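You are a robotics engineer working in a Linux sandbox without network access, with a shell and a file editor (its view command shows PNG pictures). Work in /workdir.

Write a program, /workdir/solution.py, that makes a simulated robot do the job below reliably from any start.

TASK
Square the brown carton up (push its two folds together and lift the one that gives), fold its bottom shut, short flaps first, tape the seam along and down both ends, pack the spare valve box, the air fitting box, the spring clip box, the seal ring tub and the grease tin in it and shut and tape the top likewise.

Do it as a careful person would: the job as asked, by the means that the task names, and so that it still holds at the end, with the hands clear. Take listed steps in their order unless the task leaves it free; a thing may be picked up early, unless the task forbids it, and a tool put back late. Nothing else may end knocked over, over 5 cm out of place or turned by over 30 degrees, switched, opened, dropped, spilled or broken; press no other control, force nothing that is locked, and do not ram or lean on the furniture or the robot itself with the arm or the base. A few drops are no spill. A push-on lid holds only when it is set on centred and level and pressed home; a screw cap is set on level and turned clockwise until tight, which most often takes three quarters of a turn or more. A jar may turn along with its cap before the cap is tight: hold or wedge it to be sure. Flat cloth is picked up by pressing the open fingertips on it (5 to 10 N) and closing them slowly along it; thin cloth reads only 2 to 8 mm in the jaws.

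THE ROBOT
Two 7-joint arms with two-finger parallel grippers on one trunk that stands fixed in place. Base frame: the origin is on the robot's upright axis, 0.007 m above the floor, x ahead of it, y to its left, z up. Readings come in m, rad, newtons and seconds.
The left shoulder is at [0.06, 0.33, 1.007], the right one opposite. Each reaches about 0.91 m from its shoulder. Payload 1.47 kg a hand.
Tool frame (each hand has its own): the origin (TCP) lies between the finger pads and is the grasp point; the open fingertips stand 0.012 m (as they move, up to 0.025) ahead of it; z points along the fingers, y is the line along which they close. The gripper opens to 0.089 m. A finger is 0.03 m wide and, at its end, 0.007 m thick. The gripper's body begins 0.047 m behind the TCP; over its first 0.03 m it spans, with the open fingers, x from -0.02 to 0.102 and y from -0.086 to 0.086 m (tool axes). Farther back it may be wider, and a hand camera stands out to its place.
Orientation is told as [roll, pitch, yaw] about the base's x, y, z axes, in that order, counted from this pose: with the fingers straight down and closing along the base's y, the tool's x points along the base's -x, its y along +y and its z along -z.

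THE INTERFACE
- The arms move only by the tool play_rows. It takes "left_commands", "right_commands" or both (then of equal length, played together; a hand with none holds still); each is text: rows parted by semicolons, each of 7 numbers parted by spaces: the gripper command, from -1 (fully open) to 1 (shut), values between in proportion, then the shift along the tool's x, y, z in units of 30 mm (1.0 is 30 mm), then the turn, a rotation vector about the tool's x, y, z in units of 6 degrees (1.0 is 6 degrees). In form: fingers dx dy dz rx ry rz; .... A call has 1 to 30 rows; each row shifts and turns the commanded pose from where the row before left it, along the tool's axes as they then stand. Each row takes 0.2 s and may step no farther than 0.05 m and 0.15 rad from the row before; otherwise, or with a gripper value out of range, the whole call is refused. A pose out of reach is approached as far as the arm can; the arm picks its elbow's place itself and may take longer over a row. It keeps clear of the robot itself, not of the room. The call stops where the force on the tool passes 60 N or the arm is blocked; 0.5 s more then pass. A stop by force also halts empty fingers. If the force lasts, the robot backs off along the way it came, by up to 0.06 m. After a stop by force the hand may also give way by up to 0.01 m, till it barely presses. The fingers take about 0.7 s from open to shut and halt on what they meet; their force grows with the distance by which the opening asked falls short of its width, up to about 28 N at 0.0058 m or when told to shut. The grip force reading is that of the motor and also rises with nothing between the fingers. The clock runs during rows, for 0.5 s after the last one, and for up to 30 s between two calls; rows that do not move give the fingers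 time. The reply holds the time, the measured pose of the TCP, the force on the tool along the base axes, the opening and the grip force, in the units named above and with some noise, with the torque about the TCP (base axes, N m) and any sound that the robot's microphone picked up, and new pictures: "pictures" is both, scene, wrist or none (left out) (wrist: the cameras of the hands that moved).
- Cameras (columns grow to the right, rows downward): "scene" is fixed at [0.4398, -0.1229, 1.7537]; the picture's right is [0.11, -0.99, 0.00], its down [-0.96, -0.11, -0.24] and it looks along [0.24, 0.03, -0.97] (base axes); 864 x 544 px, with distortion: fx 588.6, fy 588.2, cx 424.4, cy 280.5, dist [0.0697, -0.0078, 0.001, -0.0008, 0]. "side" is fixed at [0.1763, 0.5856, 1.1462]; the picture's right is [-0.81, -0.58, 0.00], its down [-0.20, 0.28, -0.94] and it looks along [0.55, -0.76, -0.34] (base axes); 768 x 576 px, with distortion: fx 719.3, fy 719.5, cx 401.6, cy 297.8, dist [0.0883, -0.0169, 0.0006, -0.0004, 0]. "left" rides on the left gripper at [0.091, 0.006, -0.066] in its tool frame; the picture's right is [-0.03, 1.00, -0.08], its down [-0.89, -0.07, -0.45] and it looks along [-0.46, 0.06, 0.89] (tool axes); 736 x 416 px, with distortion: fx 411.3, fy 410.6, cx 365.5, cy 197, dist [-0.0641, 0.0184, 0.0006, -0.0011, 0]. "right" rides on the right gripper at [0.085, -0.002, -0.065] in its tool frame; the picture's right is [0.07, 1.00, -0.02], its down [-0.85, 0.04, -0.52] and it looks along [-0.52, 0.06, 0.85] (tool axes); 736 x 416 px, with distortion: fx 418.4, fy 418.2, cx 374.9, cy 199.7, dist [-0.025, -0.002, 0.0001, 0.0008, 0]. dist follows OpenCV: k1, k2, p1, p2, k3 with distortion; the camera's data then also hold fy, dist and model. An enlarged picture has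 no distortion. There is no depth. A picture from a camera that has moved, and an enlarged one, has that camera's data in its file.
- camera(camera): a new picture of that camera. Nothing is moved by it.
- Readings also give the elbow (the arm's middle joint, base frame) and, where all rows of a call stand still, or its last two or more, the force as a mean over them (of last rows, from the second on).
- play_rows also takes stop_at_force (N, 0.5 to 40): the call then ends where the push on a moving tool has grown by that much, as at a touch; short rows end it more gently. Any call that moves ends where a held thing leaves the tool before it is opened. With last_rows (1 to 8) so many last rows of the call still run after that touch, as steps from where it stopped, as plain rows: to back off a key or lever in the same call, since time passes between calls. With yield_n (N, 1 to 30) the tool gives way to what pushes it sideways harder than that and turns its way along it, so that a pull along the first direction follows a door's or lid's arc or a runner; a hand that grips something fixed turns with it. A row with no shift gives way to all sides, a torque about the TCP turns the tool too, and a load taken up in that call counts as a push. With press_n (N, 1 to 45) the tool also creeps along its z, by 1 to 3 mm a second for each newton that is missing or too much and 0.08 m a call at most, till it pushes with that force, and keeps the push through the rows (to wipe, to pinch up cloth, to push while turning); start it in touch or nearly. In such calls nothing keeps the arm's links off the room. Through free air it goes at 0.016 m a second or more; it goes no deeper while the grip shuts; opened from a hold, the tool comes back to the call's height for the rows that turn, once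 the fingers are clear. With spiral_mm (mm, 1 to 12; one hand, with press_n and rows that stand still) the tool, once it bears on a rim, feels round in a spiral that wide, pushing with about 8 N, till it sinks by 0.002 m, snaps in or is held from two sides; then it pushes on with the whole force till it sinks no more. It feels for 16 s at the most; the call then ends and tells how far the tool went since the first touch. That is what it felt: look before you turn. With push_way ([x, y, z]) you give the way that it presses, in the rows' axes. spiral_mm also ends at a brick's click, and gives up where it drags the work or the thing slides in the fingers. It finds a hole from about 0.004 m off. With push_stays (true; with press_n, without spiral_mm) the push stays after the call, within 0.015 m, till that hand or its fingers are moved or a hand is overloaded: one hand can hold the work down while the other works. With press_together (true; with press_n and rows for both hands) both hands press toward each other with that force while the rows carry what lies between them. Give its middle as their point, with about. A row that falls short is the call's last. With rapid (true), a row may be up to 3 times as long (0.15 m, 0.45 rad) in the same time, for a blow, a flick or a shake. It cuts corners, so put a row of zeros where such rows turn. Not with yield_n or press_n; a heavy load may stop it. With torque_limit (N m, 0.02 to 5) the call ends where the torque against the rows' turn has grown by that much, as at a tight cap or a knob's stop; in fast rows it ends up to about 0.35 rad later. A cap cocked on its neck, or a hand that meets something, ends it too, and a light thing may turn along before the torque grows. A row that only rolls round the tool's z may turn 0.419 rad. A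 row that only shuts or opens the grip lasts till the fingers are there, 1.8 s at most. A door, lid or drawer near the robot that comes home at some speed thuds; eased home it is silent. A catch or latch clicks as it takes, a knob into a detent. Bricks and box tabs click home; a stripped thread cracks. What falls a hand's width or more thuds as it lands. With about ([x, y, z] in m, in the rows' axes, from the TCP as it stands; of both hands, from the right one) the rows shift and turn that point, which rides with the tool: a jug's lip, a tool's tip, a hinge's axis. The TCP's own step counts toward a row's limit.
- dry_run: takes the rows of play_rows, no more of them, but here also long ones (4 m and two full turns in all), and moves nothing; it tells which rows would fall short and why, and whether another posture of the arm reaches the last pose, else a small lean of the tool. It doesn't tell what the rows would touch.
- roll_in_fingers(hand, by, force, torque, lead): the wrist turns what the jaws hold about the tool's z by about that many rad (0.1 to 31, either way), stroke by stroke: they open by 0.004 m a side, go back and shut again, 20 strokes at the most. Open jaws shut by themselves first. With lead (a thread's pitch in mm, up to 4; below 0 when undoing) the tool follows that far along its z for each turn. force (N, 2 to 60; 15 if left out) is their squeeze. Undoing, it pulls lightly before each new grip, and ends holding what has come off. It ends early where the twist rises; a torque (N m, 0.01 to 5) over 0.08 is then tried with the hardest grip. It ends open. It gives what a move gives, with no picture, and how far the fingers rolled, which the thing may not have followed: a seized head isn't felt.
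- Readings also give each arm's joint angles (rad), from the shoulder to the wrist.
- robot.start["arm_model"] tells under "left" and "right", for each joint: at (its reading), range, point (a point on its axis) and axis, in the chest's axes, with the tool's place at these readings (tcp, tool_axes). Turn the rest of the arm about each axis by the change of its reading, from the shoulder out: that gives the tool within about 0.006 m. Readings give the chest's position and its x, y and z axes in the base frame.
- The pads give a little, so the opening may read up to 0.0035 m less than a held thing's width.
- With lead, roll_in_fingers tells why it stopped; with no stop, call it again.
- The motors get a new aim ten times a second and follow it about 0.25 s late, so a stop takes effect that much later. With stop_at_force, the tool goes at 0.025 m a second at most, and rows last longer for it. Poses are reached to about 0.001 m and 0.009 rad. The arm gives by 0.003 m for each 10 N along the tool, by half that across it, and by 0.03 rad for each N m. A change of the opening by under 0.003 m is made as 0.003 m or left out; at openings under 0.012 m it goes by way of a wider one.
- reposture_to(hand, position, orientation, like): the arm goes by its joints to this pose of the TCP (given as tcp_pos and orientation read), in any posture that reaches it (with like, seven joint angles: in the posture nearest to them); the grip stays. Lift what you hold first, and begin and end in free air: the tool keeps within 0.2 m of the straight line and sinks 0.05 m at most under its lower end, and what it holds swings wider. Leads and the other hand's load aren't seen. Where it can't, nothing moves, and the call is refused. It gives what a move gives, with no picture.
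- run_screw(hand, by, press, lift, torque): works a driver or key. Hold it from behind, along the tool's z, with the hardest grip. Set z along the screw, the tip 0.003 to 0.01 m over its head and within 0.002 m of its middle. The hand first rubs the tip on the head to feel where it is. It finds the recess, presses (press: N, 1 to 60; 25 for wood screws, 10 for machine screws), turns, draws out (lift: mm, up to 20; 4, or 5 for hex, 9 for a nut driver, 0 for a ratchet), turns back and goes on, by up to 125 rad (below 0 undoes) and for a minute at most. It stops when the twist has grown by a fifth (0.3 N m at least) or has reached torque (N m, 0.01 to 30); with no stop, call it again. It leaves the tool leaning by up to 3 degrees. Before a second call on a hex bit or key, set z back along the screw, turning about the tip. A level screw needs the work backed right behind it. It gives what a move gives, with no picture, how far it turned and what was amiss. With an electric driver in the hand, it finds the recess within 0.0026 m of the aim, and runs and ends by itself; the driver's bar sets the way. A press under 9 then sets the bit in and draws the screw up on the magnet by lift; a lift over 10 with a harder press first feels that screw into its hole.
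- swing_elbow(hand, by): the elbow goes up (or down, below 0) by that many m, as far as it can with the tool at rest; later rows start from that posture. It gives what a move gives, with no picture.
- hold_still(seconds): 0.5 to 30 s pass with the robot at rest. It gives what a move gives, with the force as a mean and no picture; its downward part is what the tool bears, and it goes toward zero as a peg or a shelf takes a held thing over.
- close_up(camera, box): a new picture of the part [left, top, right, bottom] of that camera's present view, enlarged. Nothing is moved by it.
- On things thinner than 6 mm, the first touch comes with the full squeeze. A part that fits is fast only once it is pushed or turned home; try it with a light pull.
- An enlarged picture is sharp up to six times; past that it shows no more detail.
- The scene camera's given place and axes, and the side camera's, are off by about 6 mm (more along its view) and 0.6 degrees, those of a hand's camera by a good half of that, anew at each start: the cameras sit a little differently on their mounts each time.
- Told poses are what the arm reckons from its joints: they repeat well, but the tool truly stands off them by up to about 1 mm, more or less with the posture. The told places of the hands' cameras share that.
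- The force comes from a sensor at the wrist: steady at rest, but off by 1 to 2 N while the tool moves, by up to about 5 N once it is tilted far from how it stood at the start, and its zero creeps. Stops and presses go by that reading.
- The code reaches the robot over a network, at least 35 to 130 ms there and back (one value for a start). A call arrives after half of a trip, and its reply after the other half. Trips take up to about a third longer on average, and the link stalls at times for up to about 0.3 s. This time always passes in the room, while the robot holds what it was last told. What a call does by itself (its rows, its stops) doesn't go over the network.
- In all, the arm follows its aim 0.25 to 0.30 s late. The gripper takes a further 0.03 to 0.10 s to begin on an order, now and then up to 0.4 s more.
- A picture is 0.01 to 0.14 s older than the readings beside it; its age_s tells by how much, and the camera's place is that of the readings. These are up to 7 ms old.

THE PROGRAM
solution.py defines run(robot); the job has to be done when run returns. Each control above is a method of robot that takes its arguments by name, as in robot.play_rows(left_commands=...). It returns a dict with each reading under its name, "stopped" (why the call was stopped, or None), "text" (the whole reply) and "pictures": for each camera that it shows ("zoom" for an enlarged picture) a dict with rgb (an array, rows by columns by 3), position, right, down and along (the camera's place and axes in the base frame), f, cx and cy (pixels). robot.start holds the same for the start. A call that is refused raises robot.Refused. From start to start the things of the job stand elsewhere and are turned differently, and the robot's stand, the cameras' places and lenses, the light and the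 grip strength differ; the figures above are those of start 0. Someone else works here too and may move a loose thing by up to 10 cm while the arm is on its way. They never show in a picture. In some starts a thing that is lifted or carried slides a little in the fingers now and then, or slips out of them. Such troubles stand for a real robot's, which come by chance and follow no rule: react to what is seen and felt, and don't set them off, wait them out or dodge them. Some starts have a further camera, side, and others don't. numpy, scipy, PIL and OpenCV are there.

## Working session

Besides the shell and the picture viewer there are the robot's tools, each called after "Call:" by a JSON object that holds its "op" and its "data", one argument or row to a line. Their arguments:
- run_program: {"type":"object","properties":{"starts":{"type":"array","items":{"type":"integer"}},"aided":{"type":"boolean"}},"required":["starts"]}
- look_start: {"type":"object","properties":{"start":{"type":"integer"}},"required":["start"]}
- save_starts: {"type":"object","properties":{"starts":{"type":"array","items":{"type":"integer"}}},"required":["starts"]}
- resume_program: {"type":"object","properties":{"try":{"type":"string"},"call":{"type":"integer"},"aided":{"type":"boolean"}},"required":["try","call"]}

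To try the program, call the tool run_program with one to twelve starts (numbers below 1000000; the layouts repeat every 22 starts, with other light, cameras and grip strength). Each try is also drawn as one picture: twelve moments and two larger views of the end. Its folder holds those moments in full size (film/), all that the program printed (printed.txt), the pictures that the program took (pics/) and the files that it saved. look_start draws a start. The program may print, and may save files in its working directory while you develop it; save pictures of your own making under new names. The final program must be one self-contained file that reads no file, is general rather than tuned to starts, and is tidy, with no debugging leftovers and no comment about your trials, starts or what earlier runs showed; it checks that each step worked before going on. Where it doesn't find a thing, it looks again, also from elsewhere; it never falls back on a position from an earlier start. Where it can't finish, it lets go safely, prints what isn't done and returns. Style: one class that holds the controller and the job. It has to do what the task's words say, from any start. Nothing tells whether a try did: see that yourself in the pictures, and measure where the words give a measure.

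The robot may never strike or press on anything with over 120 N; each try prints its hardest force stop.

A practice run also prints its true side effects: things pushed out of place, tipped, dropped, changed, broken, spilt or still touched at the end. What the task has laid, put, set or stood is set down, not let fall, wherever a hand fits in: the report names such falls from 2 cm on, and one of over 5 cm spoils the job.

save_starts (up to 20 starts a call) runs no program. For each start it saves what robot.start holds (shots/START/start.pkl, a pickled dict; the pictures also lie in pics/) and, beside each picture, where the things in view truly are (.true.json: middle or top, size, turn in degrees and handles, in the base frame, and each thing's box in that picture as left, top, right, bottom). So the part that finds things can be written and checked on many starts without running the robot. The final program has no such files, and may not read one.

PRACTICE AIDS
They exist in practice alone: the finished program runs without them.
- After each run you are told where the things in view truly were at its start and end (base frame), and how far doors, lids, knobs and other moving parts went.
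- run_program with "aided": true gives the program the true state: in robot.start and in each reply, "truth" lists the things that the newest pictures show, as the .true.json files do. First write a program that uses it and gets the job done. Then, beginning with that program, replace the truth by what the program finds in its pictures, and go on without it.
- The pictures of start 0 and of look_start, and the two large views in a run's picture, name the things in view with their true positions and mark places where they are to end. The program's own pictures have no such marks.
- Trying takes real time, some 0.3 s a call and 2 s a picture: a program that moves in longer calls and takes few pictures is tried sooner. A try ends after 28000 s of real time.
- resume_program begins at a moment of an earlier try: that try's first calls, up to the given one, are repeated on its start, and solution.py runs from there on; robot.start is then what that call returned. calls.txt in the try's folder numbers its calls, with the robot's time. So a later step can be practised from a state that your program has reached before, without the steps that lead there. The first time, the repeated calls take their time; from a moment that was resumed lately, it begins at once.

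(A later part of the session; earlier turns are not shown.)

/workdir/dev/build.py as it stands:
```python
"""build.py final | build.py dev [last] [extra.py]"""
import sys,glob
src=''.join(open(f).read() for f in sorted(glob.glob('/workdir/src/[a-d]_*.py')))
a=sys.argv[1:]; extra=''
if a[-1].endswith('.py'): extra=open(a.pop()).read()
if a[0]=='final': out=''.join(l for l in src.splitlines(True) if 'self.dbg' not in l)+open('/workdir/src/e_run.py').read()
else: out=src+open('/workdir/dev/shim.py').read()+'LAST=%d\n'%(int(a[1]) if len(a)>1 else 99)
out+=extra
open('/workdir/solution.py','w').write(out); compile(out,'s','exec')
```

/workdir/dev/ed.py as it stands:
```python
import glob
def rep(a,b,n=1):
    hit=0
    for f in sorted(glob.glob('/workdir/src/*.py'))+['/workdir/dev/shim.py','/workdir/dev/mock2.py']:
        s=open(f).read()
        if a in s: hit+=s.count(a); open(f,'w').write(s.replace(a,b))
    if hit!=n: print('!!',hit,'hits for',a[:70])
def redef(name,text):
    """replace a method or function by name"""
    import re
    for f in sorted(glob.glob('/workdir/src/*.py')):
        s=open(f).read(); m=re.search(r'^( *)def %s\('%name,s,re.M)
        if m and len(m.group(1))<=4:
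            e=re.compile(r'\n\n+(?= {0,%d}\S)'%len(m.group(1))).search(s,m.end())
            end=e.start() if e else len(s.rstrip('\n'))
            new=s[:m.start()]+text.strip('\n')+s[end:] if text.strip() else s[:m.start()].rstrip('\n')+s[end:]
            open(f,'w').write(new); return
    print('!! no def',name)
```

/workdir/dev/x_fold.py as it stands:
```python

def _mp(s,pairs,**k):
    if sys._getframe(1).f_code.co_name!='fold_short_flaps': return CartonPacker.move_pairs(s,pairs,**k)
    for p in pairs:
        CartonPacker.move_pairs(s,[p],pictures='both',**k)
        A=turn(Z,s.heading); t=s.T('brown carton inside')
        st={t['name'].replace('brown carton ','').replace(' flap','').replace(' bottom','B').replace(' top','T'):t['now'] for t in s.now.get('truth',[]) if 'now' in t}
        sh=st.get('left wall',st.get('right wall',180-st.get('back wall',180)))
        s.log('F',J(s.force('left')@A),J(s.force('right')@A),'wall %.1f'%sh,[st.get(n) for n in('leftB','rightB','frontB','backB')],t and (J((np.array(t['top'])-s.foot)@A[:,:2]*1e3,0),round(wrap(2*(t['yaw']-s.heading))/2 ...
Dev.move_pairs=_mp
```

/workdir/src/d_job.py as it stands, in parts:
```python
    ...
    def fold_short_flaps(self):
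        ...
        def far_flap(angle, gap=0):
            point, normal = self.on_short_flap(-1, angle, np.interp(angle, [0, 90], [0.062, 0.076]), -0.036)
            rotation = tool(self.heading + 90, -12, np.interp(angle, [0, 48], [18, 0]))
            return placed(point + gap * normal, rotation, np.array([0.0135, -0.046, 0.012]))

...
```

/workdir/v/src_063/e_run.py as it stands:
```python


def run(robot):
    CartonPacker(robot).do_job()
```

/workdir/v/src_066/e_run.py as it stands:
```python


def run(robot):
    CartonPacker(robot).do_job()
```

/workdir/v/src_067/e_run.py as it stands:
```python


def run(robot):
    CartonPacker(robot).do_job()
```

```bash
cd /workdir && for d in runs/068*; do echo == $d; sed -n '/^STEP 3/,$p' $d/log.txt | sed 's/np.float64//' | cut -c1-160; done
```

```text
== runs/068_start183
STEP 3 fold_shut call 164 t 310
  165 carton -1.0 moved [-0.1 -0.1] -0.1 share 0.85 err [1.2 -0.0] 0.0
  171 F [0.1 0.6 0.4] [-1.2 0.2 -0.1] wall 89.9 [2.8, 5.7, 0.2, 0.1] ('[1 1]', (-0.0))
  172 F [2.8 0.7 0.3] [-4.1 0.2 -0.2] wall 89.2 [17.1, 14.0, 0.2, 0.1] ('[1 2]', (-0.0))
  173 F [2.2 1.2 1.5] [-4.3 0.1 0.6] wall 86.7 [37.4, 21.5, 0.2, 0.1] ('[10 2]', (-0.0))
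  174 F [4.4 0.9 4.0] [-3.9 0.9 0.7] wall 86.7 [51.8, 33.6, -0.6, 0.1] ('[8 2]', (-0.0))
  175 F [5.1 0.8 7.0] [-3.9 1.0 2.0] wall 86.8 [66.6, 43.6, -2.0, 0.0] ('[7 2]', (-0.0))
  176 F [9.5 0.0 15.1] [-4.4 0.8 3.1] wall 86.9 [75.0, 55.1, -3.8, -0.6] ('[8 3]', (-0.0))
  177 F [14.4 -0.3 26.3] [-5.4 1.1 5.2] wall 86.9 [78.4, 69.4, -5.2, -2.2] ('[7 4]', (-0.0))
  178 F [12.3 -0.9 24.9] [-5.4 2.3 17.6] wall 86.9 [79.2, 75.7, -5.3, -3.7] ('[8 3]', (-0.0))
  179 F [12.3 -1.8 24.0] [-2.7 4.0 27.7] wall 87.0 [80.1, 77.3, -5.6, -4.1] ('[7 2]', (-0.0))
  180 F [11.5 -1.7 23.0] [-3.4 3.3 26.3] wall 87.0 [80.7, 78.0, -5.7, -4.2] ('[7 2]', (-0.0))
  181 F [10.9 -0.7 22.6] [-4.3 1.2 14.6] wall 87.1 [81.2, 78.5, -5.7, -4.2] ('[7 3]', (-0.0))
  183 F [-2.7 1.9 4.3] [0.2 -0.8 2.5] wall 87.8 [99.7, 75.9, -1.3, -1.4] ('[5 3]', (-0.0))
  184 F [-1.9 1.3 2.8] [-1.1 -0.2 0.7] wall 87.8 [88.2, 60.3, -1.3, -1.4] ('[5 3]', (-0.0))
  185 F [-1.5 0.3 2.1] [-0.1 0.3 0.1] wall 87.7 [74.0, 48.6, -1.3, -1.4] ('[5 3]', (-0.0))
  186 F [-1.0 0.6 0.7] [-0.1 -0.2 0.1] wall 87.7 [57.1, 42.7, -1.3, -1.4] ('[5 3]', (-0.0))
  187 F [0.2 0.7 2.3] [-0.3 0.4 0.6] wall 87.7 [73.8, 47.1, -1.3, -1.4] ('[5 3]', (-0.0))
  188 F [0.9 0.5 5.8] [-1.6 -0.1 1.1] wall 87.7 [86.9, 59.9, -1.3, -1.4] ('[5 3]', (-0.0))
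  189 F [-0.9 1.2 3.9] [-1.6 0.8 1.8] wall 87.7 [101.8, 75.8, -1.3, -1.4] ('[5 3]', (-0.0))
  190 F [-1.2 0.7 3.0] [-3.4 -0.6 3.8] wall 87.7 [102.6, 89.0, -1.3, -1.4] ('[5 3]', (-0.0))
  191 F [-0.1 0.3 3.0] [-3.7 0.3 3.3] wall 87.8 [103.2, 99.0, -1.3, -1.4] ('[5 3]', (-0.0))
== runs/068_start186
STEP 3 fold_shut call 187 t 344
  188 carton -1.7 moved [-0.0 -0.0] 0.0 share 0.87 err [2.8 -0.3] 0.0
  194 F [0.6 -0.1 -0.2] [-1.4 0.1 0.1] wall 88.4 [2.7, 5.4, -0.2, 0.1] ('[2 2]', (-0.0))
  195 F [3.9 0.1 0.0] [-4.1 0.4 -0.4] wall 89.5 [15.8, 15.2, -0.2, 0.1] ('[0 3]', (-0.0))
  196 F [3.4 0.7 1.4] [-4.6 0.1 0.6] wall 86.9 [36.5, 22.4, -0.2, 0.1] ('[8 3]', (-0.0))
  197 F [7.2 -0.1 4.3] [-4.1 1.8 1.5] wall 86.9 [52.3, 33.3, -0.4, 0.1] ('[6 3]', (-0.0))
  198 F [7.7 -0.6 8.0] [-4.0 0.7 1.8] wall 86.9 [66.4, 43.6, -1.7, 0.1] ('[6 3]', (-0.0))
  199 F [10.9 -0.2 16.2] [-4.3 0.8 2.4] wall 86.9 [74.5, 55.0, -3.4, -0.6] ('[7 4]', (-0.0))
  200 F [16.8 -1.1 28.8] [-4.8 0.8 5.2] wall 86.9 [78.2, 67.7, -5.0, -1.9] ('[6 5]', (-0.0))
  201 F [15.1 -1.5 27.4] [-4.8 2.3 16.0] wall 86.9 [78.8, 75.1, -5.1, -3.6] ('[7 4]', (-0.0))
  202 F [14.6 -2.4 25.6] [-2.5 3.7 25.9] wall 87.0 [79.6, 76.8, -5.5, -4.1] ('[7 2]', (-0.0))
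  203 F [14.0 -2.6 24.6] [-3.3 2.6 24.8] wall 87.0 [80.4, 77.3, -5.9, -4.1] ('[7 2]', (-0.0))
  204 F [13.6 -0.9 24.2] [-4.5 1.9 13.2] wall 87.0 [80.9, 77.6, -6.0, -4.1] ('[7 4]', (-0.0))
  206 F [5.5 -1.2 22.0] [-0.7 0.5 2.2] wall 87.6 [82.8, 75.6, -1.7, -1.3] ('[5 5]', (-0.0))
  207 F [-1.0 0.5 6.5] [-0.3 0.5 1.3] wall 87.6 [83.2, 60.7, -1.7, -1.3] ('[5 5]', (-0.0))
  208 F [-0.5 -0.2 2.5] [-0.8 0.4 0.5] wall 87.6 [71.4, 48.5, -1.5, -1.3] ('[5 5]', (-0.0))
  209 F [0.9 -0.1 0.5] [-0.1 0.4 0.1] wall 87.6 [55.3, 42.8, -1.5, -1.3] ('[5 5]', (-0.0))
  210 F [1.6 -0.4 2.6] [-0.3 0.7 1.0] wall 87.7 [71.4, 48.3, -1.5, -1.3] ('[5 5]', (-0.0))
  211 F [2.1 -0.1 6.0] [-1.4 0.7 1.0] wall 87.7 [84.0, 60.2, -1.5, -1.3] ('[5 5]', (-0.0))
  212 F [9.0 -1.0 20.2] [-1.8 1.1 2.1] wall 87.7 [85.3, 75.8, -1.5, -1.3] ('[5 6]', (-0.0))
  213 F [7.9 -1.0 18.7] [-4.5 0.8 9.2] wall 87.7 [86.4, 84.7, -1.5, -1.3] ('[5 6]', (-0.0))
  214 F [1.0 -0.1 3.9] [-6.2 -1.9 6.8] wall 87.8 [96.3, 91.9, -1.5, -1.3] ('[5 5]', (-1.0))
== runs/068_start196
STEP 3 fold_shut call 159 t 297
  160 carton -3.4 moved [-0.0 0.0] 0.0 share 0.88 err [4.8 -1.6] -0.1
  166 F [2.2 -0.4 2.2] [-1.9 0.4 0.8] wall 86.7 [2.6, 4.4, -0.0, 0.0] ('[5 1]', (0.1))
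  167 F [5.8 -0.2 2.2] [-4.7 0.7 -0.5] wall 89.4 [15.1, 14.1, -0.0, 0.0] ('[1 2]', (0.1))
  168 F [5.9 0.4 2.9] [-5.2 0.6 0.2] wall 86.9 [36.2, 21.9, -0.0, 0.0] ('[8 2]', (-0.9))
  169 F [8.2 -0.8 6.3] [-4.8 0.9 0.7] wall 86.8 [51.1, 33.0, -0.5, 0.0] ('[6 2]', (-0.9))
  170 F [10.4 -0.9 9.7] [-4.9 0.9 1.1] wall 86.8 [66.1, 42.6, -1.8, 0.0] ('[5 2]', (-0.9))
  171 F [16.9 -0.7 19.1] [-5.6 0.7 2.3] wall 86.9 [74.3, 54.3, -3.6, -0.6] ('[6 3]', (-0.9))
  172 F [23.2 -2.6 31.3] [-4.8 2.2 5.3] wall 86.9 [77.1, 67.8, -4.6, -2.0] ('[6 4]', (-0.9))
  173 F [21.0 -2.7 29.6] [-4.7 3.1 17.3] wall 86.9 [78.5, 74.9, -5.3, -3.7] ('[6 3]', (-0.9))
  174 F [21.5 -4.2 28.5] [-2.2 5.1 27.2] wall 86.9 [79.4, 76.2, -5.7, -4.1] ('[6 2]', (-0.9))
  175 F [21.2 -4.1 28.1] [-3.4 4.5 26.4] wall 86.9 [80.0, 76.6, -6.1, -4.1] ('[6 2]', (-0.9))
  176 F [20.8 -2.7 27.9] [-4.6 3.1 14.1] wall 87.0 [80.5, 76.9, -6.3, -4.1] ('[6 3]', (-0.9))
  177 F [16.5 -1.3 26.2] [0.0 1.2 2.7] wall 87.4 [81.5, 72.4, -3.6, -1.4] ('[5 3]', (-0.9))
  178 F [7.5 0.2 10.1] [-0.7 0.6 1.6] wall 87.5 [81.9, 58.0, -2.3, -1.4] ('[5 3]', (-0.9))
  179 F [1.2 -0.6 4.8] [-0.3 0.7 0.9] wall 87.6 [70.3, 46.7, -1.5, -1.4] ('[4 3]', (-0.9))
  180 F [2.0 -0.5 2.8] [-0.2 0.9 0.2] wall 87.5 [52.7, 41.8, -1.5, -1.4] ('[4 3]', (-0.9))
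  181 F [2.6 0.6 4.6] [-0.3 0.5 1.4] wall 87.7 [70.6, 45.8, -1.5, -1.4] ('[4 2]', (-0.9))
  182 F [4.5 -0.0 8.1] [-1.7 0.9 1.3] wall 87.7 [84.6, 58.4, -1.5, -1.4] ('[4 2]', (-0.9))
  183 F [12.5 -1.6 21.8] [-2.4 1.4 2.4] wall 87.7 [86.2, 73.2, -1.5, -1.4] ('[4 3]', (-0.9))
  184 F [11.9 -1.2 21.3] [-3.2 0.5 6.3] wall 87.7 [86.6, 86.3, -1.5, -1.4] ('[4 3]', (-0.9))
  185 F [2.7 0.9 6.8] [-5.7 0.3 12.9] wall 87.7 [97.6, 86.7, -1.5, -1.4] ('[4 3]', (-0.9))
== runs/068_start206
STEP 3 fold_shut call 163 t 309
  164 carton -4.9 moved [-0.0 -0.0] -0.0 share 0.89 err [5.1 -2.6] -1.5
  170 F [4.5 -1.1 0.9] [-0.9 -0.1 0.1] wall 86.2 [2.8, 5.1, 0.4, 1.4] ('[6 0]', (1.5))
  171 F [7.9 -1.5 0.5] [-4.2 -0.1 -0.8] wall 88.2 [15.4, 14.3, 0.4, 1.4] ('[2 1]', (0.5))
  172 F [7.4 -1.5 2.4] [-4.8 -0.1 0.7] wall 86.2 [35.2, 23.1, 0.1, 0.9] ('[8 1]', (0.5))
  173 F [11.0 -1.7 5.6] [-3.3 0.2 2.0] wall 86.4 [49.5, 34.6, -0.9, 0.2] ('[5 1]', (0.5))
  174 F [12.6 -2.0 9.7] [-3.9 0.3 2.3] wall 86.4 [63.6, 43.4, -2.6, -0.4] ('[5 1]', (0.5))
  175 F [17.2 -2.5 18.8] [-4.0 1.2 3.3] wall 86.4 [71.1, 55.1, -4.3, -1.4] ('[6 3]', (0.5))
  176 F [23.1 -3.2 30.2] [-5.1 0.9 6.7] wall 86.4 [74.8, 67.1, -5.9, -3.3] ('[6 3]', (0.5))
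  177 F [22.1 -3.1 28.9] [-6.7 1.8 17.9] wall 86.4 [75.7, 73.3, -6.3, -5.1] ('[6 3]', (0.5))
  178 F [20.7 -3.2 28.1] [-8.1 1.9 24.1] wall 86.4 [76.2, 75.1, -6.5, -6.0] ('[6 3]', (0.5))
  179 F [19.4 -2.9 27.5] [-7.7 2.1 23.8] wall 86.4 [76.7, 75.7, -6.7, -6.2] ('[6 3]', (0.5))
  180 F [18.9 -1.9 27.5] [-7.8 1.2 13.8] wall 86.5 [77.0, 76.1, -6.9, -6.3] ('[6 3]', (0.5))
  182 F [13.6 -2.5 26.2] [-0.0 1.0 3.4] wall 87.4 [79.8, 75.5, -2.4, -1.5] ('[5 4]', (0.5))
  183 F [3.1 -0.9 9.3] [0.6 0.0 2.0] wall 87.4 [80.3, 61.2, -2.4, -1.5] ('[4 4]', (0.5))
  184 F [3.7 -1.5 3.5] [0.3 -0.3 0.9] wall 87.5 [69.8, 49.0, -1.4, -1.5] ('[4 4]', (0.5))
  185 F [3.7 -1.4 1.0] [0.3 0.2 -0.4] wall 87.5 [54.7, 42.4, -1.4, -1.5] ('[4 4]', (0.5))
  186 F [5.5 -1.5 3.2] [-0.5 -0.7 0.5] wall 87.4 [70.8, 49.0, -1.4, -1.5] ('[4 3]', (0.5))
  187 F [13.0 -2.3 15.1] [-1.1 0.4 1.5] wall 87.4 [77.0, 60.4, -1.4, -1.5] ('[4 4]', (0.5))
  188 F [17.7 -2.8 27.5] [-0.9 0.0 2.0] wall 87.4 [80.1, 75.7, -2.0, -1.5] ('[5 4]', (0.5))
  189 F [16.1 -2.9 26.2] [-3.4 0.4 17.0] wall 87.5 [81.1, 78.2, -2.0, -1.5] ('[4 4]', (0.5))
  190 F [14.9 -3.9 24.9] [-0.4 3.1 28.5] wall 87.5 [82.2, 79.9, -2.0, -1.8] ('[4 3]', (0.5))
  191 F [14.4 -3.8 24.0] [-0.3 2.8 26.9] wall 87.5 [82.9, 80.7, -2.0, -1.8] ('[4 3]', (0.5))
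  192 F [14.4 -2.3 23.7] [-3.6 -0.3 13.4] wall 87.5 [83.5, 81.1, -2.0, -1.8] ('[4 4]', (0.5))
  193 F [14.1 -1.9 23.3] [0.7 -0.0 1.9] wall 87.6 [83.9, 75.4, -2.0, -1.4] ('[3 5]', (0.5))
  194 F [5.6 -0.7 6.8] [-0.1 0.3 1.6] wall 87.6 [84.1, 61.0, -2.0, -1.4] ('[4 4]', (0.5))
  195 F [3.5 -1.6 3.0] [0.3 -0.4 0.6] wall 87.7 [71.1, 49.2, -1.5, -1.4] ('[4 4]', (-0.5))
  196 F [3.6 -1.2 1.0] [0.3 -0.4 0.2] wall 87.7 [54.5, 46.2, -1.5, -1.4] ('[4 4]', (-0.5))
  197 F [5.1 -1.9 3.4] [-0.3 -0.2 0.6] wall 87.7 [71.1, 48.3, -1.5, -1.4] ('[4 4]', (-0.5))
  198 F [6.4 -1.3 7.5] [-0.7 0.3 1.1] wall 87.7 [83.8, 60.8, -1.5, -1.4] ('[4 4]', (-0.5))
  199 F [12.1 -2.4 21.7] [-1.2 0.4 1.9] wall 87.7 [84.9, 75.7, -1.5, -1.4] ('[4 4]', (-0.5))
  200 F [10.7 -2.1 20.2] [-2.3 0.6 10.6] wall 87.7 [86.3, 84.4, -1.4, -1.4] ('[4 4]', (-0.5))
  201 F [10.2 -3.4 19.1] [-0.2 2.7 22.2] wall 87.7 [87.0, 85.7, -1.4, -1.4] ('[3 2]', (-0.5))
  202 F [9.6 -3.3 17.5] [-1.3 1.2 19.4] wall 87.7 [88.5, 86.4, -1.4, -1.4] ('[3 2]', (-0.5))
  203 F [9.6 -2.0 16.2] [-3.4 -0.6 6.8] wall 87.7 [89.5, 86.5, -1.4, -1.4] ('[4 4]', (-0.5))
  204 F [4.0 -1.3 4.3] [-0.1 -0.5 1.3] wall 87.9 [101.0, 76.6, -1.4, -1.4] ('[4 4]', (-0.5))
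  205 F [3.0 -1.4 2.6] [0.4 0.0 0.9] wall 87.9 [88.4, 61.1, -1.4, -1.4] ('[4 4]', (-0.5))
  206 F [3.9 -1.2 2.3] [0.3 -0.2 0.1] wall 87.9 [72.4, 49.6, -1.4, -1.4] ('[4 4]', (-0.5))
  207 F [3.3 -1.4 0.7] [0.5 -0.1 0.0] wall 87.9 [54.8, 49.6, -1.4, -1.4] ('[4 4]', (-0.5))
  208 F [4.6 -1.3 2.2] [0.3 -0.1 0.3] wall 87.9 [71.5, 49.6, -1.4, -1.4] ('[4 4]', (-0.5))
  209 F [4.6 -1.6 3.5] [-0.7 -0.4 1.2] wall 87.9 [88.3, 60.8, -1.4, -1.4] ('[4 4]', (-0.5))
  210 F [4.1 -1.4 4.0] [-0.8 0.1 1.6] wall 87.9 [101.6, 76.1, -1.4, -1.4] ('[4 4]', (-0.5))
  211 F [4.0 -1.3 2.8] [-2.9 -0.6 3.3] wall 88.0 [102.8, 90.7, -1.4, -1.4] ('[3 3]', (-0.5))
  212 F [4.8 -2.0 2.8] [-3.1 -0.1 4.3] wall 88.0 [102.6, 98.3, -1.4, -1.4] ('[3 3]', (-0.5))
```

Call:
{"op": "run_program", "data": {
  "starts": [193,201,195],
  "aided": true
}}

```text
start 193: the program ran to its end; ended at 379 s after 205 calls; force stops 0; side effects: none; picture: runs/069_start193/film.png
truly, at the start (base frame, m): brown carton middle [0.634, -0.149, 0.754], turned -82.0 degrees; spare valve box middle [0.877, 0.168, 0.771], turned 166.0 degrees; brown carton inside top [0.59, -0.155, 0.841], turned -82.0 degrees; air fitting box middle [0.695, 0.201, 0.769], turned 160.0 degrees; spring clip box middle [0.766, 0.058, 0.767], turned -122.0 degrees; seal ring tub middle [0.581, 0.172, 0.773], turned -144.0 degrees; grease tin middle [0.591, 0.039, 0.768], turned 158.0 degrees; brown carton left bottom flap middle [0.54, -0.127, 0.761], turned to 0.0 degrees (shut 90.0, open 0.0); brown carton front bottom flap middle [0.541, -0.162, 0.754], turned to 0.0 degrees (shut 90.0, open 0.0); brown carton back bottom flap middle [0.564, -0.33, 0.764], turned to 0.0 degrees (shut 90.0, open 0.0); brown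 carton left wall middle [0.629, -0.115, 0.761], turned to 2.0 degrees (shut 90.0, open 0.0); brown carton right bottom flap middle [0.572, -0.365, 0.757], turned to -0.0 degrees (shut 90.0, open 0.0); brown carton back wall middle [0.657, -0.318, 0.764], turned to 178.0 degrees (shut 90.0, open 0.0); brown carton right wall middle [0.661, -0.353, 0.757], turned to 2.0 degrees (shut 90.0, open 0.0); brown carton left top flap middle [0.718, -0.103, 0.761], turned to 0.0 degrees (shut 90.0, open 0.0); brown carton front top flap middle [0.727, -0.137, 0.754], turned to 0.0 degrees (shut 90.0, open 0.0)
truly, at the end (base frame, m): brown carton middle [0.61, -0.122, 0.889], turned -33.0 degrees; spare valve box middle [0.877, 0.168, 0.771], turned 166.0 degrees; brown carton inside top [0.658, -0.049, 0.933], turned -33.0 degrees; air fitting box middle [0.695, 0.201, 0.769], turned 160.0 degrees; spring clip box middle [0.791, 0.274, 0.767], turned 176.0 degrees; seal ring tub middle [0.581, 0.172, 0.773], turned -144.0 degrees; grease tin middle [0.671, 0.305, 0.768], turned -171.0 degrees; brown carton left bottom flap middle [0.593, -0.008, 0.936], turned to 88.5 degrees (shut 90.0, open 0.0); brown carton back bottom flap middle [0.69, -0.007, 0.966], turned to 51.9 degrees (shut 90.0, open 0.0); brown carton left wall middle [0.557, 0.016, 0.889], turned to 88.6 degrees (shut 90.0, open 0.0)
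truly, parts that move: brown carton left bottom flap turns from 90 (shut) to 0 (open) degrees: 0 at the start, 0 to 96.5 on the way, 88.5 at the end; brown carton front bottom flap turns from 90 (shut) to 0 (open) degrees: 0 at the start, -0.8 to 90.3 on the way, 52.3 at the end; brown carton back bottom flap turns from 90 (shut) to 0 (open) degrees: 0 at the start, 0 to 90.3 on the way, 51.9 at the end; brown carton left wall turns from 90 (shut) to 0 (open) degrees: 2 at the start, 2 to 108.9 on the way, 88.6 at the end; brown carton right bottom flap turns from 90 (shut) to 0 (open) degrees: -0 at the start, -0 to 96.7 on the way, 88.4 at the end; brown carton back wall turns from 90 (shut) to 0 (open) degrees: 178 at the start, 45 to 178 on the way, 91.4 at the end; brown carton right wall turns from 90 (shut) to 0 (open) degrees: 2 at the start, 2 to 135 on the way, 88.6 at the end; brown carton left top flap turns from 90 (shut) to 0 (open) degrees: 0 at the start, 0 to 0 on the way, 0 at the end

start 201: the program ran to its end; ended at 441 s after 245 calls; force stops 0; side effects: none; picture: runs/069_start201/film.png
truly, at the start (base frame, m): brown carton middle [0.604, -0.178, 0.767], turned -80.0 degrees; spare valve box middle [0.744, 0.094, 0.784], turned 97.0 degrees; brown carton inside top [0.56, -0.186, 0.854], turned -80.0 degrees; air fitting box middle [0.654, 0.263, 0.782], turned 143.0 degrees; spring clip box middle [0.85, 0.013, 0.78], turned -87.0 degrees; seal ring tub middle [0.711, -0.014, 0.786], turned -29.0 degrees; grease tin middle [0.6, 0.112, 0.781], turned 72.0 degrees; brown carton front bottom flap middle [0.511, -0.195, 0.767], turned to 0.0 degrees (shut 90.0, open 0.0); brown carton left bottom flap middle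 [0.509, -0.16, 0.774], turned to 0.0 degrees (shut 90.0, open 0.0); brown carton back bottom flap middle [0.542, -0.362, 0.777], turned to 0.0 degrees (shut 90.0, open 0.0); brown carton right bottom flap middle [0.552, -0.396, 0.77], turned to -0.0 degrees (shut 90.0, open 0.0); brown carton left wall middle [0.597, -0.144, 0.774], turned to 2.0 degrees (shut 90.0, open 0.0); brown carton back wall middle [0.634, -0.346, 0.777], turned to 178.0 degrees (shut 90.0, open 0.0); brown carton left top flap middle [0.686, -0.128, 0.774], turned to 0.0 degrees (shut 90.0, open 0.0); brown carton front top flap middle [0.696, -0.162, 0.767], turned to 0.0 degrees (shut 90.0, open 0.0); brown carton back top flap middle [0.726, -0.329, 0.777], turned to 0.0 degrees (shut 90.0, open 0.0)
truly, at the end (base frame, m): brown carton middle [0.594, -0.123, 0.902], turned -33.0 degrees; spare valve box middle [0.668, 0.185, 0.784], turned 162.0 degrees; brown carton inside top [0.641, -0.05, 0.947], turned -33.0 degrees; air fitting box middle [0.654, 0.263, 0.782], turned 143.0 degrees; spring clip box middle [0.789, 0.366, 0.78], turned -177.0 degrees; seal ring tub middle [0.776, 0.276, 0.786], turned -5.0 degrees; grease tin middle [0.67, 0.365, 0.781], turned 98.0 degrees; brown carton left bottom flap middle [0.575, -0.007, 0.951], turned to 87.4 degrees (shut 90.0, open 0.0); brown carton back bottom flap middle [0.67, -0.005, 0.98], turned to 51.5 degrees (shut 90.0, open 0.0); brown carton left wall middle [0.539, 0.017, 0.902], turned to 89.9 degrees (shut 90.0, open 0.0)
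truly, parts that move: brown carton front bottom flap turns from 90 (shut) to 0 (open) degrees: 0 at the start, -0.3 to 90.3 on the way, 51.5 at the end; brown carton left bottom flap turns from 90 (shut) to 0 (open) degrees: 0 at the start, 0 to 102.8 on the way, 87.4 at the end; brown carton back bottom flap turns from 90 (shut) to 0 (open) degrees: 0 at the start, 0 to 90.3 on the way, 51.5 at the end; brown carton right bottom flap turns from 90 (shut) to 0 (open) degrees: -0 at the start, -0 to 97 on the way, 87.4 at the end; brown carton left wall turns from 90 (shut) to 0 (open) degrees: 2 at the start, 2 to 135 on the way, 89.9 at the end; brown carton back wall turns from 90 (shut) to 0 (open) degrees: 178 at the start, 45 to 178 on the way, 90.1 at the end; brown carton left top flap turns from 90 (shut) to 0 (open) degrees: 0 at the start, 0 to 0 on the way, 0 at the end; brown carton front top flap turns from 90 (shut) to 0 (open) degrees: 0 at the start, -0.2 to 0.6 on the way, 0.6 at the end

start 195: the program ran to its end; ended at 375 s after 214 calls; force stops 0; side effects: none; picture: runs/069_start195/film.png
truly, at the start (base frame, m): brown carton middle [0.682, -0.193, 0.764], turned -80.0 degrees; spare valve box middle [0.714, 0.118, 0.78], turned 176.0 degrees; brown carton inside top [0.639, -0.201, 0.851], turned -80.0 degrees; air fitting box middle [0.825, 0.074, 0.778], turned -5.0 degrees; spring clip box middle [0.603, 0.19, 0.776], turned 164.0 degrees; seal ring tub middle [0.546, 0.092, 0.783], turned -87.0 degrees; grease tin middle [0.714, 0.199, 0.777], turned 174.0 degrees; brown carton left bottom flap middle [0.588, -0.175, 0.771], turned to 0.0 degrees (shut 90.0, open 0.0); brown carton front bottom flap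 middle [0.59, -0.21, 0.764], turned to 0.0 degrees (shut 90.0, open 0.0); brown carton back bottom flap middle [0.621, -0.377, 0.774], turned to 0.0 degrees (shut 90.0, open 0.0); brown carton left wall middle [0.676, -0.158, 0.771], turned to 2.0 degrees (shut 90.0, open 0.0); brown carton right bottom flap middle [0.631, -0.411, 0.767], turned to -0.0 degrees (shut 90.0, open 0.0)
truly, at the end (base frame, m): brown carton middle [0.604, -0.124, 0.899], turned -30.0 degrees; spare valve box middle [0.73, 0.38, 0.78], turned -176.0 degrees; brown carton inside top [0.648, -0.049, 0.943], turned -30.0 degrees; air fitting box middle [0.841, 0.232, 0.778], turned -12.0 degrees; spring clip box middle [0.603, 0.19, 0.776], turned 164.0 degrees; seal ring tub middle [0.791, 0.306, 0.783], turned -62.0 degrees; grease tin middle [0.714, 0.199, 0.777], turned 174.0 degrees; brown carton back bottom flap middle [0.675, -0.004, 0.976], turned to 51.5 degrees (shut 90.0, open 0.0); brown carton left bottom flap middle [0.58, -0.01, 0.947], turned to 87.6 degrees (shut 90.0, open 0.0); brown carton left wall middle [0.543, 0.012, 0.899], turned to 89.7 degrees (shut 90.0, open 0.0)
truly, parts that move: brown carton left bottom flap turns from 90 (shut) to 0 (open) degrees: 0 at the start, 0 to 99.9 on the way, 87.6 at the end; brown carton front bottom flap turns from 90 (shut) to 0 (open) degrees: 0 at the start, -0.3 to 90.3 on the way, 51.8 at the end; brown carton back bottom flap turns from 90 (shut) to 0 (open) degrees: 0 at the start, -0.2 to 90.3 on the way, 51.5 at the end; brown carton left wall turns from 90 (shut) to 0 (open) degrees: 2 at the start, 2 to 103.5 on the way, 89.7 at the end; brown carton right bottom flap turns from 90 (shut) to 0 (open) degrees: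 -0 at the start, -0.1 to 96.3 on the way, 87.6 at the end; brown carton right wall turns from 90 (shut) to 0 (open) degrees: 2 at the start, 2 to 135 on the way, 89.7 at the end; brown carton back wall turns from 90 (shut) to 0 (open) degrees: 178 at the start, 45 to 178 on the way, 90.3 at the end; brown carton right top flap turns from 90 (shut) to 0 (open) degrees: -0 at the start, -0 to -0 on the way, 0 at the end
```

```bash
cd /workdir && for d in runs/069*; do echo == $d; sed -n '/^STEP 3/,$p' $d/log.txt | sed 's/np.float64//' | cut -c1-160 | head -11; done
```

```text
== runs/069_start193
STEP 3 fold_shut call 175 t 322
  176 carton -7.3 moved [0.2 0.1] 0.1 share 0.85 err [7.7 -3.9] 0.3
  182 F [1.4 -0.2 -0.9] [-1.3 -0.2 -0.8] wall 83.5 [4.0, 5.0, -0.1, 0.1] ('[8 1]', (-0.3))
  183 F [4.5 0.0 -0.5] [-4.6 -0.2 -0.8] wall 90.2 [16.4, 13.8, -0.1, 0.1] ('[-0 2]', (-0.3))
  184 F [3.5 0.3 0.6] [-3.6 -0.1 -0.3] wall 88.3 [37.9, 19.8, -0.1, 0.1] ('[9 1]', (-1.3))
  185 F [6.1 -0.1 1.6] [-5.5 0.3 -1.0] wall 87.5 [54.9, 32.4, -0.1, 0.1] ('[7 2]', (-2.3))
  186 F [5.4 -0.2 2.9] [-5.7 0.2 0.0] wall 87.4 [70.0, 42.2, -0.7, 0.1] ('[7 2]', (-2.3))
  187 F [2.5 -0.5 3.5] [-3.4 -0.1 1.5] wall 87.7 [84.1, 51.0, -0.8, 0.1] ('[13 1]', (-2.3))
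  188 F [2.2 -0.0 3.2] [-3.7 -0.0 2.2] wall 87.8 [95.9, 68.1, -0.8, 0.1] ('[13 2]', (-2.3))
  189 F [2.4 0.3 3.0] [-3.7 -0.2 3.2] wall 87.8 [96.2, 87.0, -0.8, 0.1] ('[13 2]', (-2.3))
  190 F [2.1 0.1 2.9] [-2.7 0.2 3.8] wall 87.8 [96.5, 96.7, -0.8, 0.1] ('[13 2]', (-2.3))
== runs/069_start195
STEP 3 fold_shut call 184 t 320
  185 carton -1.8 moved [0.0 -0.0] 0.0 share 0.85 err [2.0 -1.1] 0.8
  191 F [-0.6 -0.6 -0.1] [-0.9 0.5 0.5] wall 88.9 [3.2, 4.5, -0.3, -0.2] ('[2 -0]', (-0.8))
  192 F [2.6 0.1 0.5] [-4.2 0.2 -0.3] wall 90.2 [15.2, 14.6, -0.3, -0.2] ('[-1 0]', (-0.8))
  193 F [2.0 -0.0 1.7] [-3.5 0.7 1.5] wall 88.9 [33.2, 24.6, -0.3, -0.2] ('[3 0]', (-0.8))
  194 F [3.5 0.0 3.6] [-3.8 -0.4 1.6] wall 88.9 [50.5, 34.4, -0.3, -0.2] ('[3 0]', (-0.8))
  195 F [1.2 -0.3 4.0] [-2.8 1.1 2.3] wall 88.9 [66.7, 44.1, -0.3, -0.2] ('[3 0]', (-0.8))
  196 F [0.1 -0.4 4.1] [-2.6 0.7 2.7] wall 88.9 [82.4, 55.8, -0.3, -0.2] ('[2 -0]', (-0.8))
  197 F [-1.4 -0.2 3.9] [-1.9 0.2 3.2] wall 88.9 [96.5, 71.7, -0.3, -0.2] ('[2 -0]', (-0.8))
  198 F [-2.0 -0.4 1.7] [-2.7 0.4 5.3] wall 88.9 [99.8, 86.1, -0.3, -0.2] ('[2 -0]', (-0.8))
  199 F [-0.4 -0.3 2.5] [-3.2 -0.2 4.2] wall 88.9 [99.9, 95.6, -0.3, -0.2] ('[3 0]', (-0.8))
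== runs/069_start201
STEP 3 fold_shut call 215 t 386
  216 carton -7.0 moved [0.0 -0.0] -0.0 share 0.91 err [8.3 -6.8] 0.4
  222 F [1.4 -0.4 -0.7] [-1.5 -0.0 0.2] wall 83.7 [4.3, 6.1, -0.1, 0.1] ('[9 -1]', (-0.4))
  223 F [4.6 -0.6 0.1] [-4.4 0.0 -0.6] wall 90.4 [17.5, 14.6, -0.1, 0.1] ('[-0 -1]', (-0.4))
  224 F [3.8 0.1 1.6] [-4.2 -0.2 -0.7] wall 88.6 [40.3, 18.5, -0.1, 0.1] ('[12 -1]', (-0.4))
  225 F [3.8 -0.2 3.3] [-4.5 0.3 0.5] wall 87.9 [57.5, 31.0, -0.1, 0.1] ('[11 -0]', (-1.4))
  226 F [3.8 -1.0 3.6] [-4.0 0.1 1.1] wall 87.6 [73.4, 35.9, -0.2, 0.1] ('[16 -2]', (-2.4))
  227 F [2.4 -0.5 3.4] [-3.2 -0.6 2.6] wall 87.8 [86.3, 48.8, -0.3, 0.1] ('[17 -1]', (-2.4))
  228 F [1.4 -0.0 3.6] [-2.2 -0.1 3.2] wall 87.9 [96.4, 67.6, -0.3, 0.1] ('[17 -1]', (-2.4))
  229 F [-0.0 0.1 0.9] [-1.5 -0.3 5.8] wall 87.8 [98.5, 84.5, -0.3, 0.1] ('[17 -1]', (-2.4))
  230 F [0.9 -1.8 0.4] [-0.5 0.6 11.6] wall 87.7 [102.8, 91.1, -0.3, 0.1] ('[17 -1]', (-2.4))
```

```bash
cd /workdir && python3 - <<'E'
import sys; sys.path.insert(0,'/workdir/dev')
from ed import *
rep("np.interp(angle, [0, 90], [0.062, 0.076])","np.interp(angle, [40, 90], [0.073, 0.076])")
E
python3 dev/build.py dev 3 dev/x_fold.py
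```

```text
(no output)
```

Call:
{"op": "run_program", "data": {
  "starts": [206,186,201],
  "aided": true
}}

```text
start 206: the program ran to its end; ended at 442 s after 264 calls; force stops 0; side effects: none; picture: runs/070_start206/film.png
truly, at the start (base frame, m): brown carton middle [0.677, -0.167, 0.768], turned -82.0 degrees; spare valve box middle [0.66, 0.074, 0.787], turned -39.0 degrees; brown carton inside top [0.633, -0.174, 0.855], turned -82.0 degrees; air fitting box middle [0.767, 0.262, 0.785], turned 75.0 degrees; spring clip box middle [0.629, 0.217, 0.783], turned 43.0 degrees; seal ring tub middle [0.82, 0.101, 0.786], turned 9.0 degrees; grease tin middle [0.565, -0.004, 0.783], turned -80.0 degrees; brown carton left bottom flap middle [0.583, -0.146, 0.775], turned to 0.0 degrees (shut 90.0, open 0.0); brown carton front bottom flap middle [0.585, -0.181, 0.768], turned to 0.0 degrees (shut 90.0, open 0.0); brown carton back bottom flap middle [0.609, -0.349, 0.778], turned to 0.0 degrees (shut 90.0, open 0.0)
truly, at the end (base frame, m): brown carton middle [0.585, -0.158, 0.903], turned -31.0 degrees; spare valve box middle [0.715, 0.155, 0.787], turned -15.0 degrees; brown carton inside top [0.63, -0.084, 0.948], turned -31.0 degrees; air fitting box middle [0.728, 0.261, 0.785], turned 84.0 degrees; spring clip box middle [0.629, 0.217, 0.783], turned 43.0 degrees; seal ring tub middle [0.82, 0.101, 0.786], turned 9.0 degrees; grease tin middle [0.672, 0.319, 0.783], turned -17.0 degrees; brown carton back bottom flap middle [0.659, -0.039, 0.981], turned to 51.4 degrees (shut 90.0, open 0.0); brown carton left bottom flap middle [0.563, -0.044, 0.952], turned to 87.7 degrees (shut 90.0, open 0.0)
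truly, parts that move: brown carton left bottom flap turns from 90 (shut) to 0 (open) degrees: 0 at the start, 0 to 102.9 on the way, 87.7 at the end; brown carton front bottom flap turns from 90 (shut) to 0 (open) degrees: 0 at the start, -4.1 to 90.3 on the way, 52 at the end; brown carton back bottom flap turns from 90 (shut) to 0 (open) degrees: 0 at the start, -3 to 90.3 on the way, 51.4 at the end; brown carton right bottom flap turns from 90 (shut) to 0 (open) degrees: -0 at the start, -0 to 98.4 on the way, 87.7 at the end; brown carton right wall turns from 90 (shut) to 0 (open) degrees: 2 at the start, 2 to 135 on the way, 89.6 at the end; brown carton back wall turns from 90 (shut) to 0 (open) degrees: 178 at the start, 45 to 178 on the way, 90.4 at the end; brown carton right top flap turns from 90 (shut) to 0 (open) degrees: -0 at the start, -0 to -0 on the way, -0 at the end; brown carton back top flap turns from 90 (shut) to 0 (open) degrees: 0 at the start, 0 to 2.8 on the way, 2.5 at the end

start 186: the program ran to its end; ended at 392 s after 211 calls; force stops 0; side effects: none; picture: runs/070_start186/film.png
truly, at the start (base frame, m): brown carton middle [0.678, -0.21, 0.764], turned -88.0 degrees; spare valve box middle [0.81, 0.168, 0.783], turned 152.0 degrees; brown carton inside top [0.633, -0.211, 0.851], turned -88.0 degrees; air fitting box middle [0.624, 0.164, 0.781], turned 35.0 degrees; spring clip box middle [0.648, -0.023, 0.779], turned 57.0 degrees; seal ring tub middle [0.779, 0.014, 0.783], turned 77.0 degrees; grease tin middle [0.701, 0.076, 0.778], turned 1.0 degrees; brown carton back bottom flap middle [0.59, -0.383, 0.774], turned to 0.0 degrees (shut 90.0, open 0.0); brown carton front bottom flap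 middle [0.584, -0.213, 0.764], turned to 0.0 degrees (shut 90.0, open 0.0); brown carton left bottom flap middle [0.587, -0.178, 0.771], turned to 0.0 degrees (shut 90.0, open 0.0); brown carton right bottom flap middle [0.595, -0.418, 0.767], turned to -0.0 degrees (shut 90.0, open 0.0); brown carton back wall middle [0.684, -0.379, 0.774], turned to 178.0 degrees (shut 90.0, open 0.0); brown carton left wall middle [0.676, -0.175, 0.771], turned to 2.0 degrees (shut 90.0, open 0.0); brown carton right wall middle [0.685, -0.415, 0.767], turned to 2.0 degrees (shut 90.0, open 0.0)
truly, at the end (base frame, m): brown carton middle [0.605, -0.128, 0.899], turned -31.0 degrees; spare valve box middle [0.81, 0.168, 0.783], turned 152.0 degrees; brown carton inside top [0.649, -0.053, 0.943], turned -31.0 degrees; air fitting box middle [0.791, 0.289, 0.781], turned -3.0 degrees; spring clip box middle [0.791, 0.38, 0.779], turned 4.0 degrees; seal ring tub middle [0.717, 0.214, 0.783], turned 91.0 degrees; grease tin middle [0.657, 0.275, 0.778], turned 17.0 degrees; brown carton left bottom flap middle [0.582, -0.014, 0.947], turned to 87.8 degrees (shut 90.0, open 0.0); brown carton back bottom flap middle [0.677, -0.008, 0.976], turned to 51.7 degrees (shut 90.0, open 0.0); brown carton left wall middle [0.545, 0.009, 0.899], turned to 89.5 degrees (shut 90.0, open 0.0)
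truly, parts that move: brown carton back bottom flap turns from 90 (shut) to 0 (open) degrees: 0 at the start, 0 to 90.3 on the way, 51.7 at the end; brown carton front bottom flap turns from 90 (shut) to 0 (open) degrees: 0 at the start, -0.3 to 90.3 on the way, 52.1 at the end; brown carton left bottom flap turns from 90 (shut) to 0 (open) degrees: 0 at the start, 0 to 102.4 on the way, 87.8 at the end; brown carton right bottom flap turns from 90 (shut) to 0 (open) degrees: -0 at the start, -0 to 97.7 on the way, 87.8 at the end; brown carton back wall turns from 90 (shut) to 0 (open) degrees: 178 at the start, 45 to 178 on the way, 90.5 at the end; brown carton left wall turns from 90 (shut) to 0 (open) degrees: 2 at the start, 2 to 102.9 on the way, 89.5 at the end; brown carton right wall turns from 90 (shut) to 0 (open) degrees: 2 at the start, 2 to 135 on the way, 89.5 at the end; brown carton right top flap turns from 90 (shut) to 0 (open) degrees: -0 at the start, -0 to -0 on the way, 0 at the end

start 201: the program ran to its end; ended at 444 s after 245 calls; force stops 0; side effects: none; picture: runs/070_start201/film.png
truly, at the start (base frame, m): brown carton middle [0.604, -0.178, 0.767], turned -80.0 degrees; spare valve box middle [0.744, 0.094, 0.784], turned 97.0 degrees; brown carton inside top [0.56, -0.186, 0.854], turned -80.0 degrees; air fitting box middle [0.654, 0.263, 0.782], turned 143.0 degrees; spring clip box middle [0.85, 0.013, 0.78], turned -87.0 degrees; seal ring tub middle [0.711, -0.014, 0.786], turned -29.0 degrees; grease tin middle [0.6, 0.112, 0.781], turned 72.0 degrees; brown carton front bottom flap middle [0.511, -0.195, 0.767], turned to 0.0 degrees (shut 90.0, open 0.0); brown carton left bottom flap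 middle [0.509, -0.16, 0.774], turned to 0.0 degrees (shut 90.0, open 0.0); brown carton back bottom flap middle [0.542, -0.362, 0.777], turned to 0.0 degrees (shut 90.0, open 0.0); brown carton right bottom flap middle [0.552, -0.396, 0.77], turned to -0.0 degrees (shut 90.0, open 0.0); brown carton left wall middle [0.597, -0.144, 0.774], turned to 2.0 degrees (shut 90.0, open 0.0); brown carton back wall middle [0.634, -0.346, 0.777], turned to 178.0 degrees (shut 90.0, open 0.0); brown carton left top flap middle [0.686, -0.128, 0.774], turned to 0.0 degrees (shut 90.0, open 0.0); brown carton front top flap middle [0.696, -0.162, 0.767], turned to 0.0 degrees (shut 90.0, open 0.0); brown carton back top flap middle [0.726, -0.329, 0.777], turned to 0.0 degrees (shut 90.0, open 0.0)
truly, at the end (base frame, m): brown carton middle [0.614, -0.134, 0.902], turned -32.0 degrees; spare valve box middle [0.686, 0.18, 0.784], turned 163.0 degrees; brown carton inside top [0.66, -0.06, 0.947], turned -32.0 degrees; air fitting box middle [0.654, 0.263, 0.782], turned 143.0 degrees; spring clip box middle [0.79, 0.365, 0.78], turned 2.0 degrees; seal ring tub middle [0.778, 0.275, 0.786], turned -5.0 degrees; grease tin middle [0.67, 0.364, 0.781], turned 98.0 degrees; brown carton left bottom flap middle [0.595, -0.02, 0.95], turned to 88.4 degrees (shut 90.0, open 0.0); brown carton back bottom flap middle [0.692, -0.017, 0.979], turned to 51.7 degrees (shut 90.0, open 0.0); brown carton left wall middle [0.559, 0.004, 0.902], turned to 88.8 degrees (shut 90.0, open 0.0)
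truly, parts that move: brown carton front bottom flap turns from 90 (shut) to 0 (open) degrees: 0 at the start, -0.2 to 90.3 on the way, 52.3 at the end; brown carton left bottom flap turns from 90 (shut) to 0 (open) degrees: 0 at the start, 0 to 106.8 on the way, 88.4 at the end; brown carton back bottom flap turns from 90 (shut) to 0 (open) degrees: 0 at the start, 0 to 90.3 on the way, 51.7 at the end; brown carton right bottom flap turns from 90 (shut) to 0 (open) degrees: -0 at the start, -0 to 96.7 on the way, 88.3 at the end; brown carton left wall turns from 90 (shut) to 0 (open) degrees: 2 at the start, 2 to 135 on the way, 88.8 at the end; brown carton back wall turns from 90 (shut) to 0 (open) degrees: 178 at the start, 45 to 178 on the way, 91.2 at the end; brown carton left top flap turns from 90 (shut) to 0 (open) degrees: 0 at the start, 0 to 0 on the way, 0 at the end; brown carton front top flap turns from 90 (shut) to 0 (open) degrees: 0 at the start, -0.4 to 0.6 on the way, 0.6 at the end
```

```bash
cd /workdir && for d in runs/070*; do echo == $d; sed -n '/^STEP 3/,$p' $d/log.txt | sed 's/np.float64//' | cut -c1-160 | head -12; done
```

```text
== runs/070_start186
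STEP 3 fold_shut call 181 t 334
  182 carton -2.0 moved [0.0 0.0] -0.0 share 0.86 err [2.3 -0.4] 0.3
  188 F [0.7 -0.1 -0.4] [-1.3 -0.2 0.8] wall 88.0 [2.5, 3.6, -0.1, 0.0] ('[3 2]', (-0.3))
  189 F [4.1 -0.2 -0.1] [-4.4 0.3 -0.3] wall 89.1 [14.6, 15.7, -0.1, 0.0] ('[-1 2]', (-0.3))
  190 F [3.9 0.8 1.9] [-3.2 0.5 1.7] wall 88.3 [31.1, 27.6, -0.1, 0.0] ('[-0 3]', (-0.3))
  191 F [5.7 -0.1 3.4] [-3.3 0.4 1.8] wall 88.3 [48.8, 37.4, -0.1, 0.0] ('[0 2]', (-0.3))
  192 F [3.4 0.2 4.1] [-3.0 0.7 2.3] wall 88.3 [65.9, 47.1, -0.1, 0.0] ('[0 2]', (-0.3))
  193 F [2.3 0.6 4.5] [-3.2 0.9 2.0] wall 88.3 [82.6, 59.4, -0.1, 0.0] ('[-0 3]', (-0.3))
  194 F [0.9 0.2 4.5] [-2.2 0.2 2.4] wall 88.3 [97.2, 73.8, -0.1, 0.0] ('[0 2]', (-0.3))
  195 F [0.1 -0.2 0.0] [-3.0 0.4 6.9] wall 88.3 [102.4, 87.2, -0.1, 0.0] ('[0 2]', (-0.3))
  196 F [0.7 0.3 2.1] [-4.1 -0.4 4.4] wall 88.3 [100.9, 96.9, -0.1, 0.0] ('[0 2]', (-0.3))
== runs/070_start201
STEP 3 fold_shut call 215 t 389
  216 carton -7.5 moved [-0.0 -0.0] 0.0 share 0.91 err [8.8 -7.7] 0.2
  222 F [1.0 -0.1 0.3] [-1.0 -0.1 0.8] wall 82.8 [3.4, 4.6, 0.2, 0.2] ('[9 -2]', (-0.2))
  223 F [3.9 -0.4 0.1] [-4.1 0.2 -0.7] wall 89.5 [14.3, 17.6, 0.2, 0.2] ('[-2 -1]', (-0.2))
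  224 F [4.3 -0.5 0.9] [-4.0 0.4 -0.1] wall 87.5 [32.6, 27.4, 0.2, 0.2] ('[2 -1]', (-1.2))
  225 F [5.7 -0.2 4.5] [-4.4 0.2 0.0] wall 87.4 [43.0, 40.6, 0.2, 0.2] ('[-3 -1]', (-2.2))
  226 F [4.9 0.1 4.9] [-4.1 0.4 0.4] wall 87.5 [63.1, 49.6, 0.1, 0.2] ('[-4 -1]', (-2.2))
  227 F [3.4 -0.1 4.6] [-3.5 0.5 1.3] wall 87.8 [82.2, 60.4, -0.2, 0.2] ('[-5 -0]', (-2.2))
  228 F [2.2 -0.2 5.3] [-2.8 0.2 1.8] wall 87.8 [98.7, 74.6, -0.2, 0.2] ('[-6 -1]', (-2.2))
  229 F [1.2 -0.6 1.6] [-2.9 -0.2 5.9] wall 87.8 [103.5, 86.3, -0.2, 0.2] ('[-5 -2]', (-2.2))
  230 F [2.7 -1.2 0.3] [-2.7 -0.2 6.1] wall 87.7 [106.8, 92.2, -0.2, 0.2] ('[-5 -2]', (-2.2))
== runs/070_start206
STEP 3 fold_shut call 201 t 350
  202 carton -2.7 moved [0.0 -0.1] -0.0 share 0.88 err [2.5 0.3] -1.4
  208 F [4.0 -1.4 0.4] [-0.9 0.1 1.4] wall 87.2 [2.1, 4.3, 0.3, 0.0] ('[3 1]', (1.4))
  209 F [7.6 -1.3 0.8] [-3.3 -0.2 -0.2] wall 87.9 [15.0, 16.3, 0.3, 0.0] ('[1 2]', (1.4))
  210 F [7.3 -0.8 2.5] [-3.0 0.4 1.0] wall 87.5 [31.5, 27.9, 0.3, 0.0] ('[1 2]', (1.4))
  211 F [10.0 -1.2 4.0] [-3.1 0.0 2.3] wall 87.2 [48.8, 37.9, 0.2, 0.0] ('[1 2]', (1.4))
  212 F [8.0 -1.7 5.5] [-2.9 0.2 1.9] wall 87.2 [64.8, 48.0, -0.8, 0.0] ('[1 2]', (1.4))
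  213 F [13.4 -2.4 14.8] [-3.5 0.2 3.0] wall 87.2 [74.4, 58.7, -2.1, -0.3] ('[1 2]', (1.4))
  214 F [18.3 -2.7 26.0] [-2.4 2.0 6.7] wall 87.2 [78.3, 70.9, -3.1, -1.5] ('[2 4]', (1.4))
  215 F [16.9 -3.5 24.8] [-2.2 3.0 19.2] wall 87.2 [79.5, 76.7, -3.4, -2.6] ('[1 2]', (1.4))
  216 F [15.8 -4.8 23.5] [-0.1 2.9 30.2] wall 87.2 [80.6, 78.3, -3.7, -3.0] ('[2 0]', (1.4))
  217 F [15.2 -4.5 22.9] [-0.5 2.7 29.1] wall 87.3 [81.3, 78.8, -4.0, -3.0] ('[2 0]', (1.4))
```

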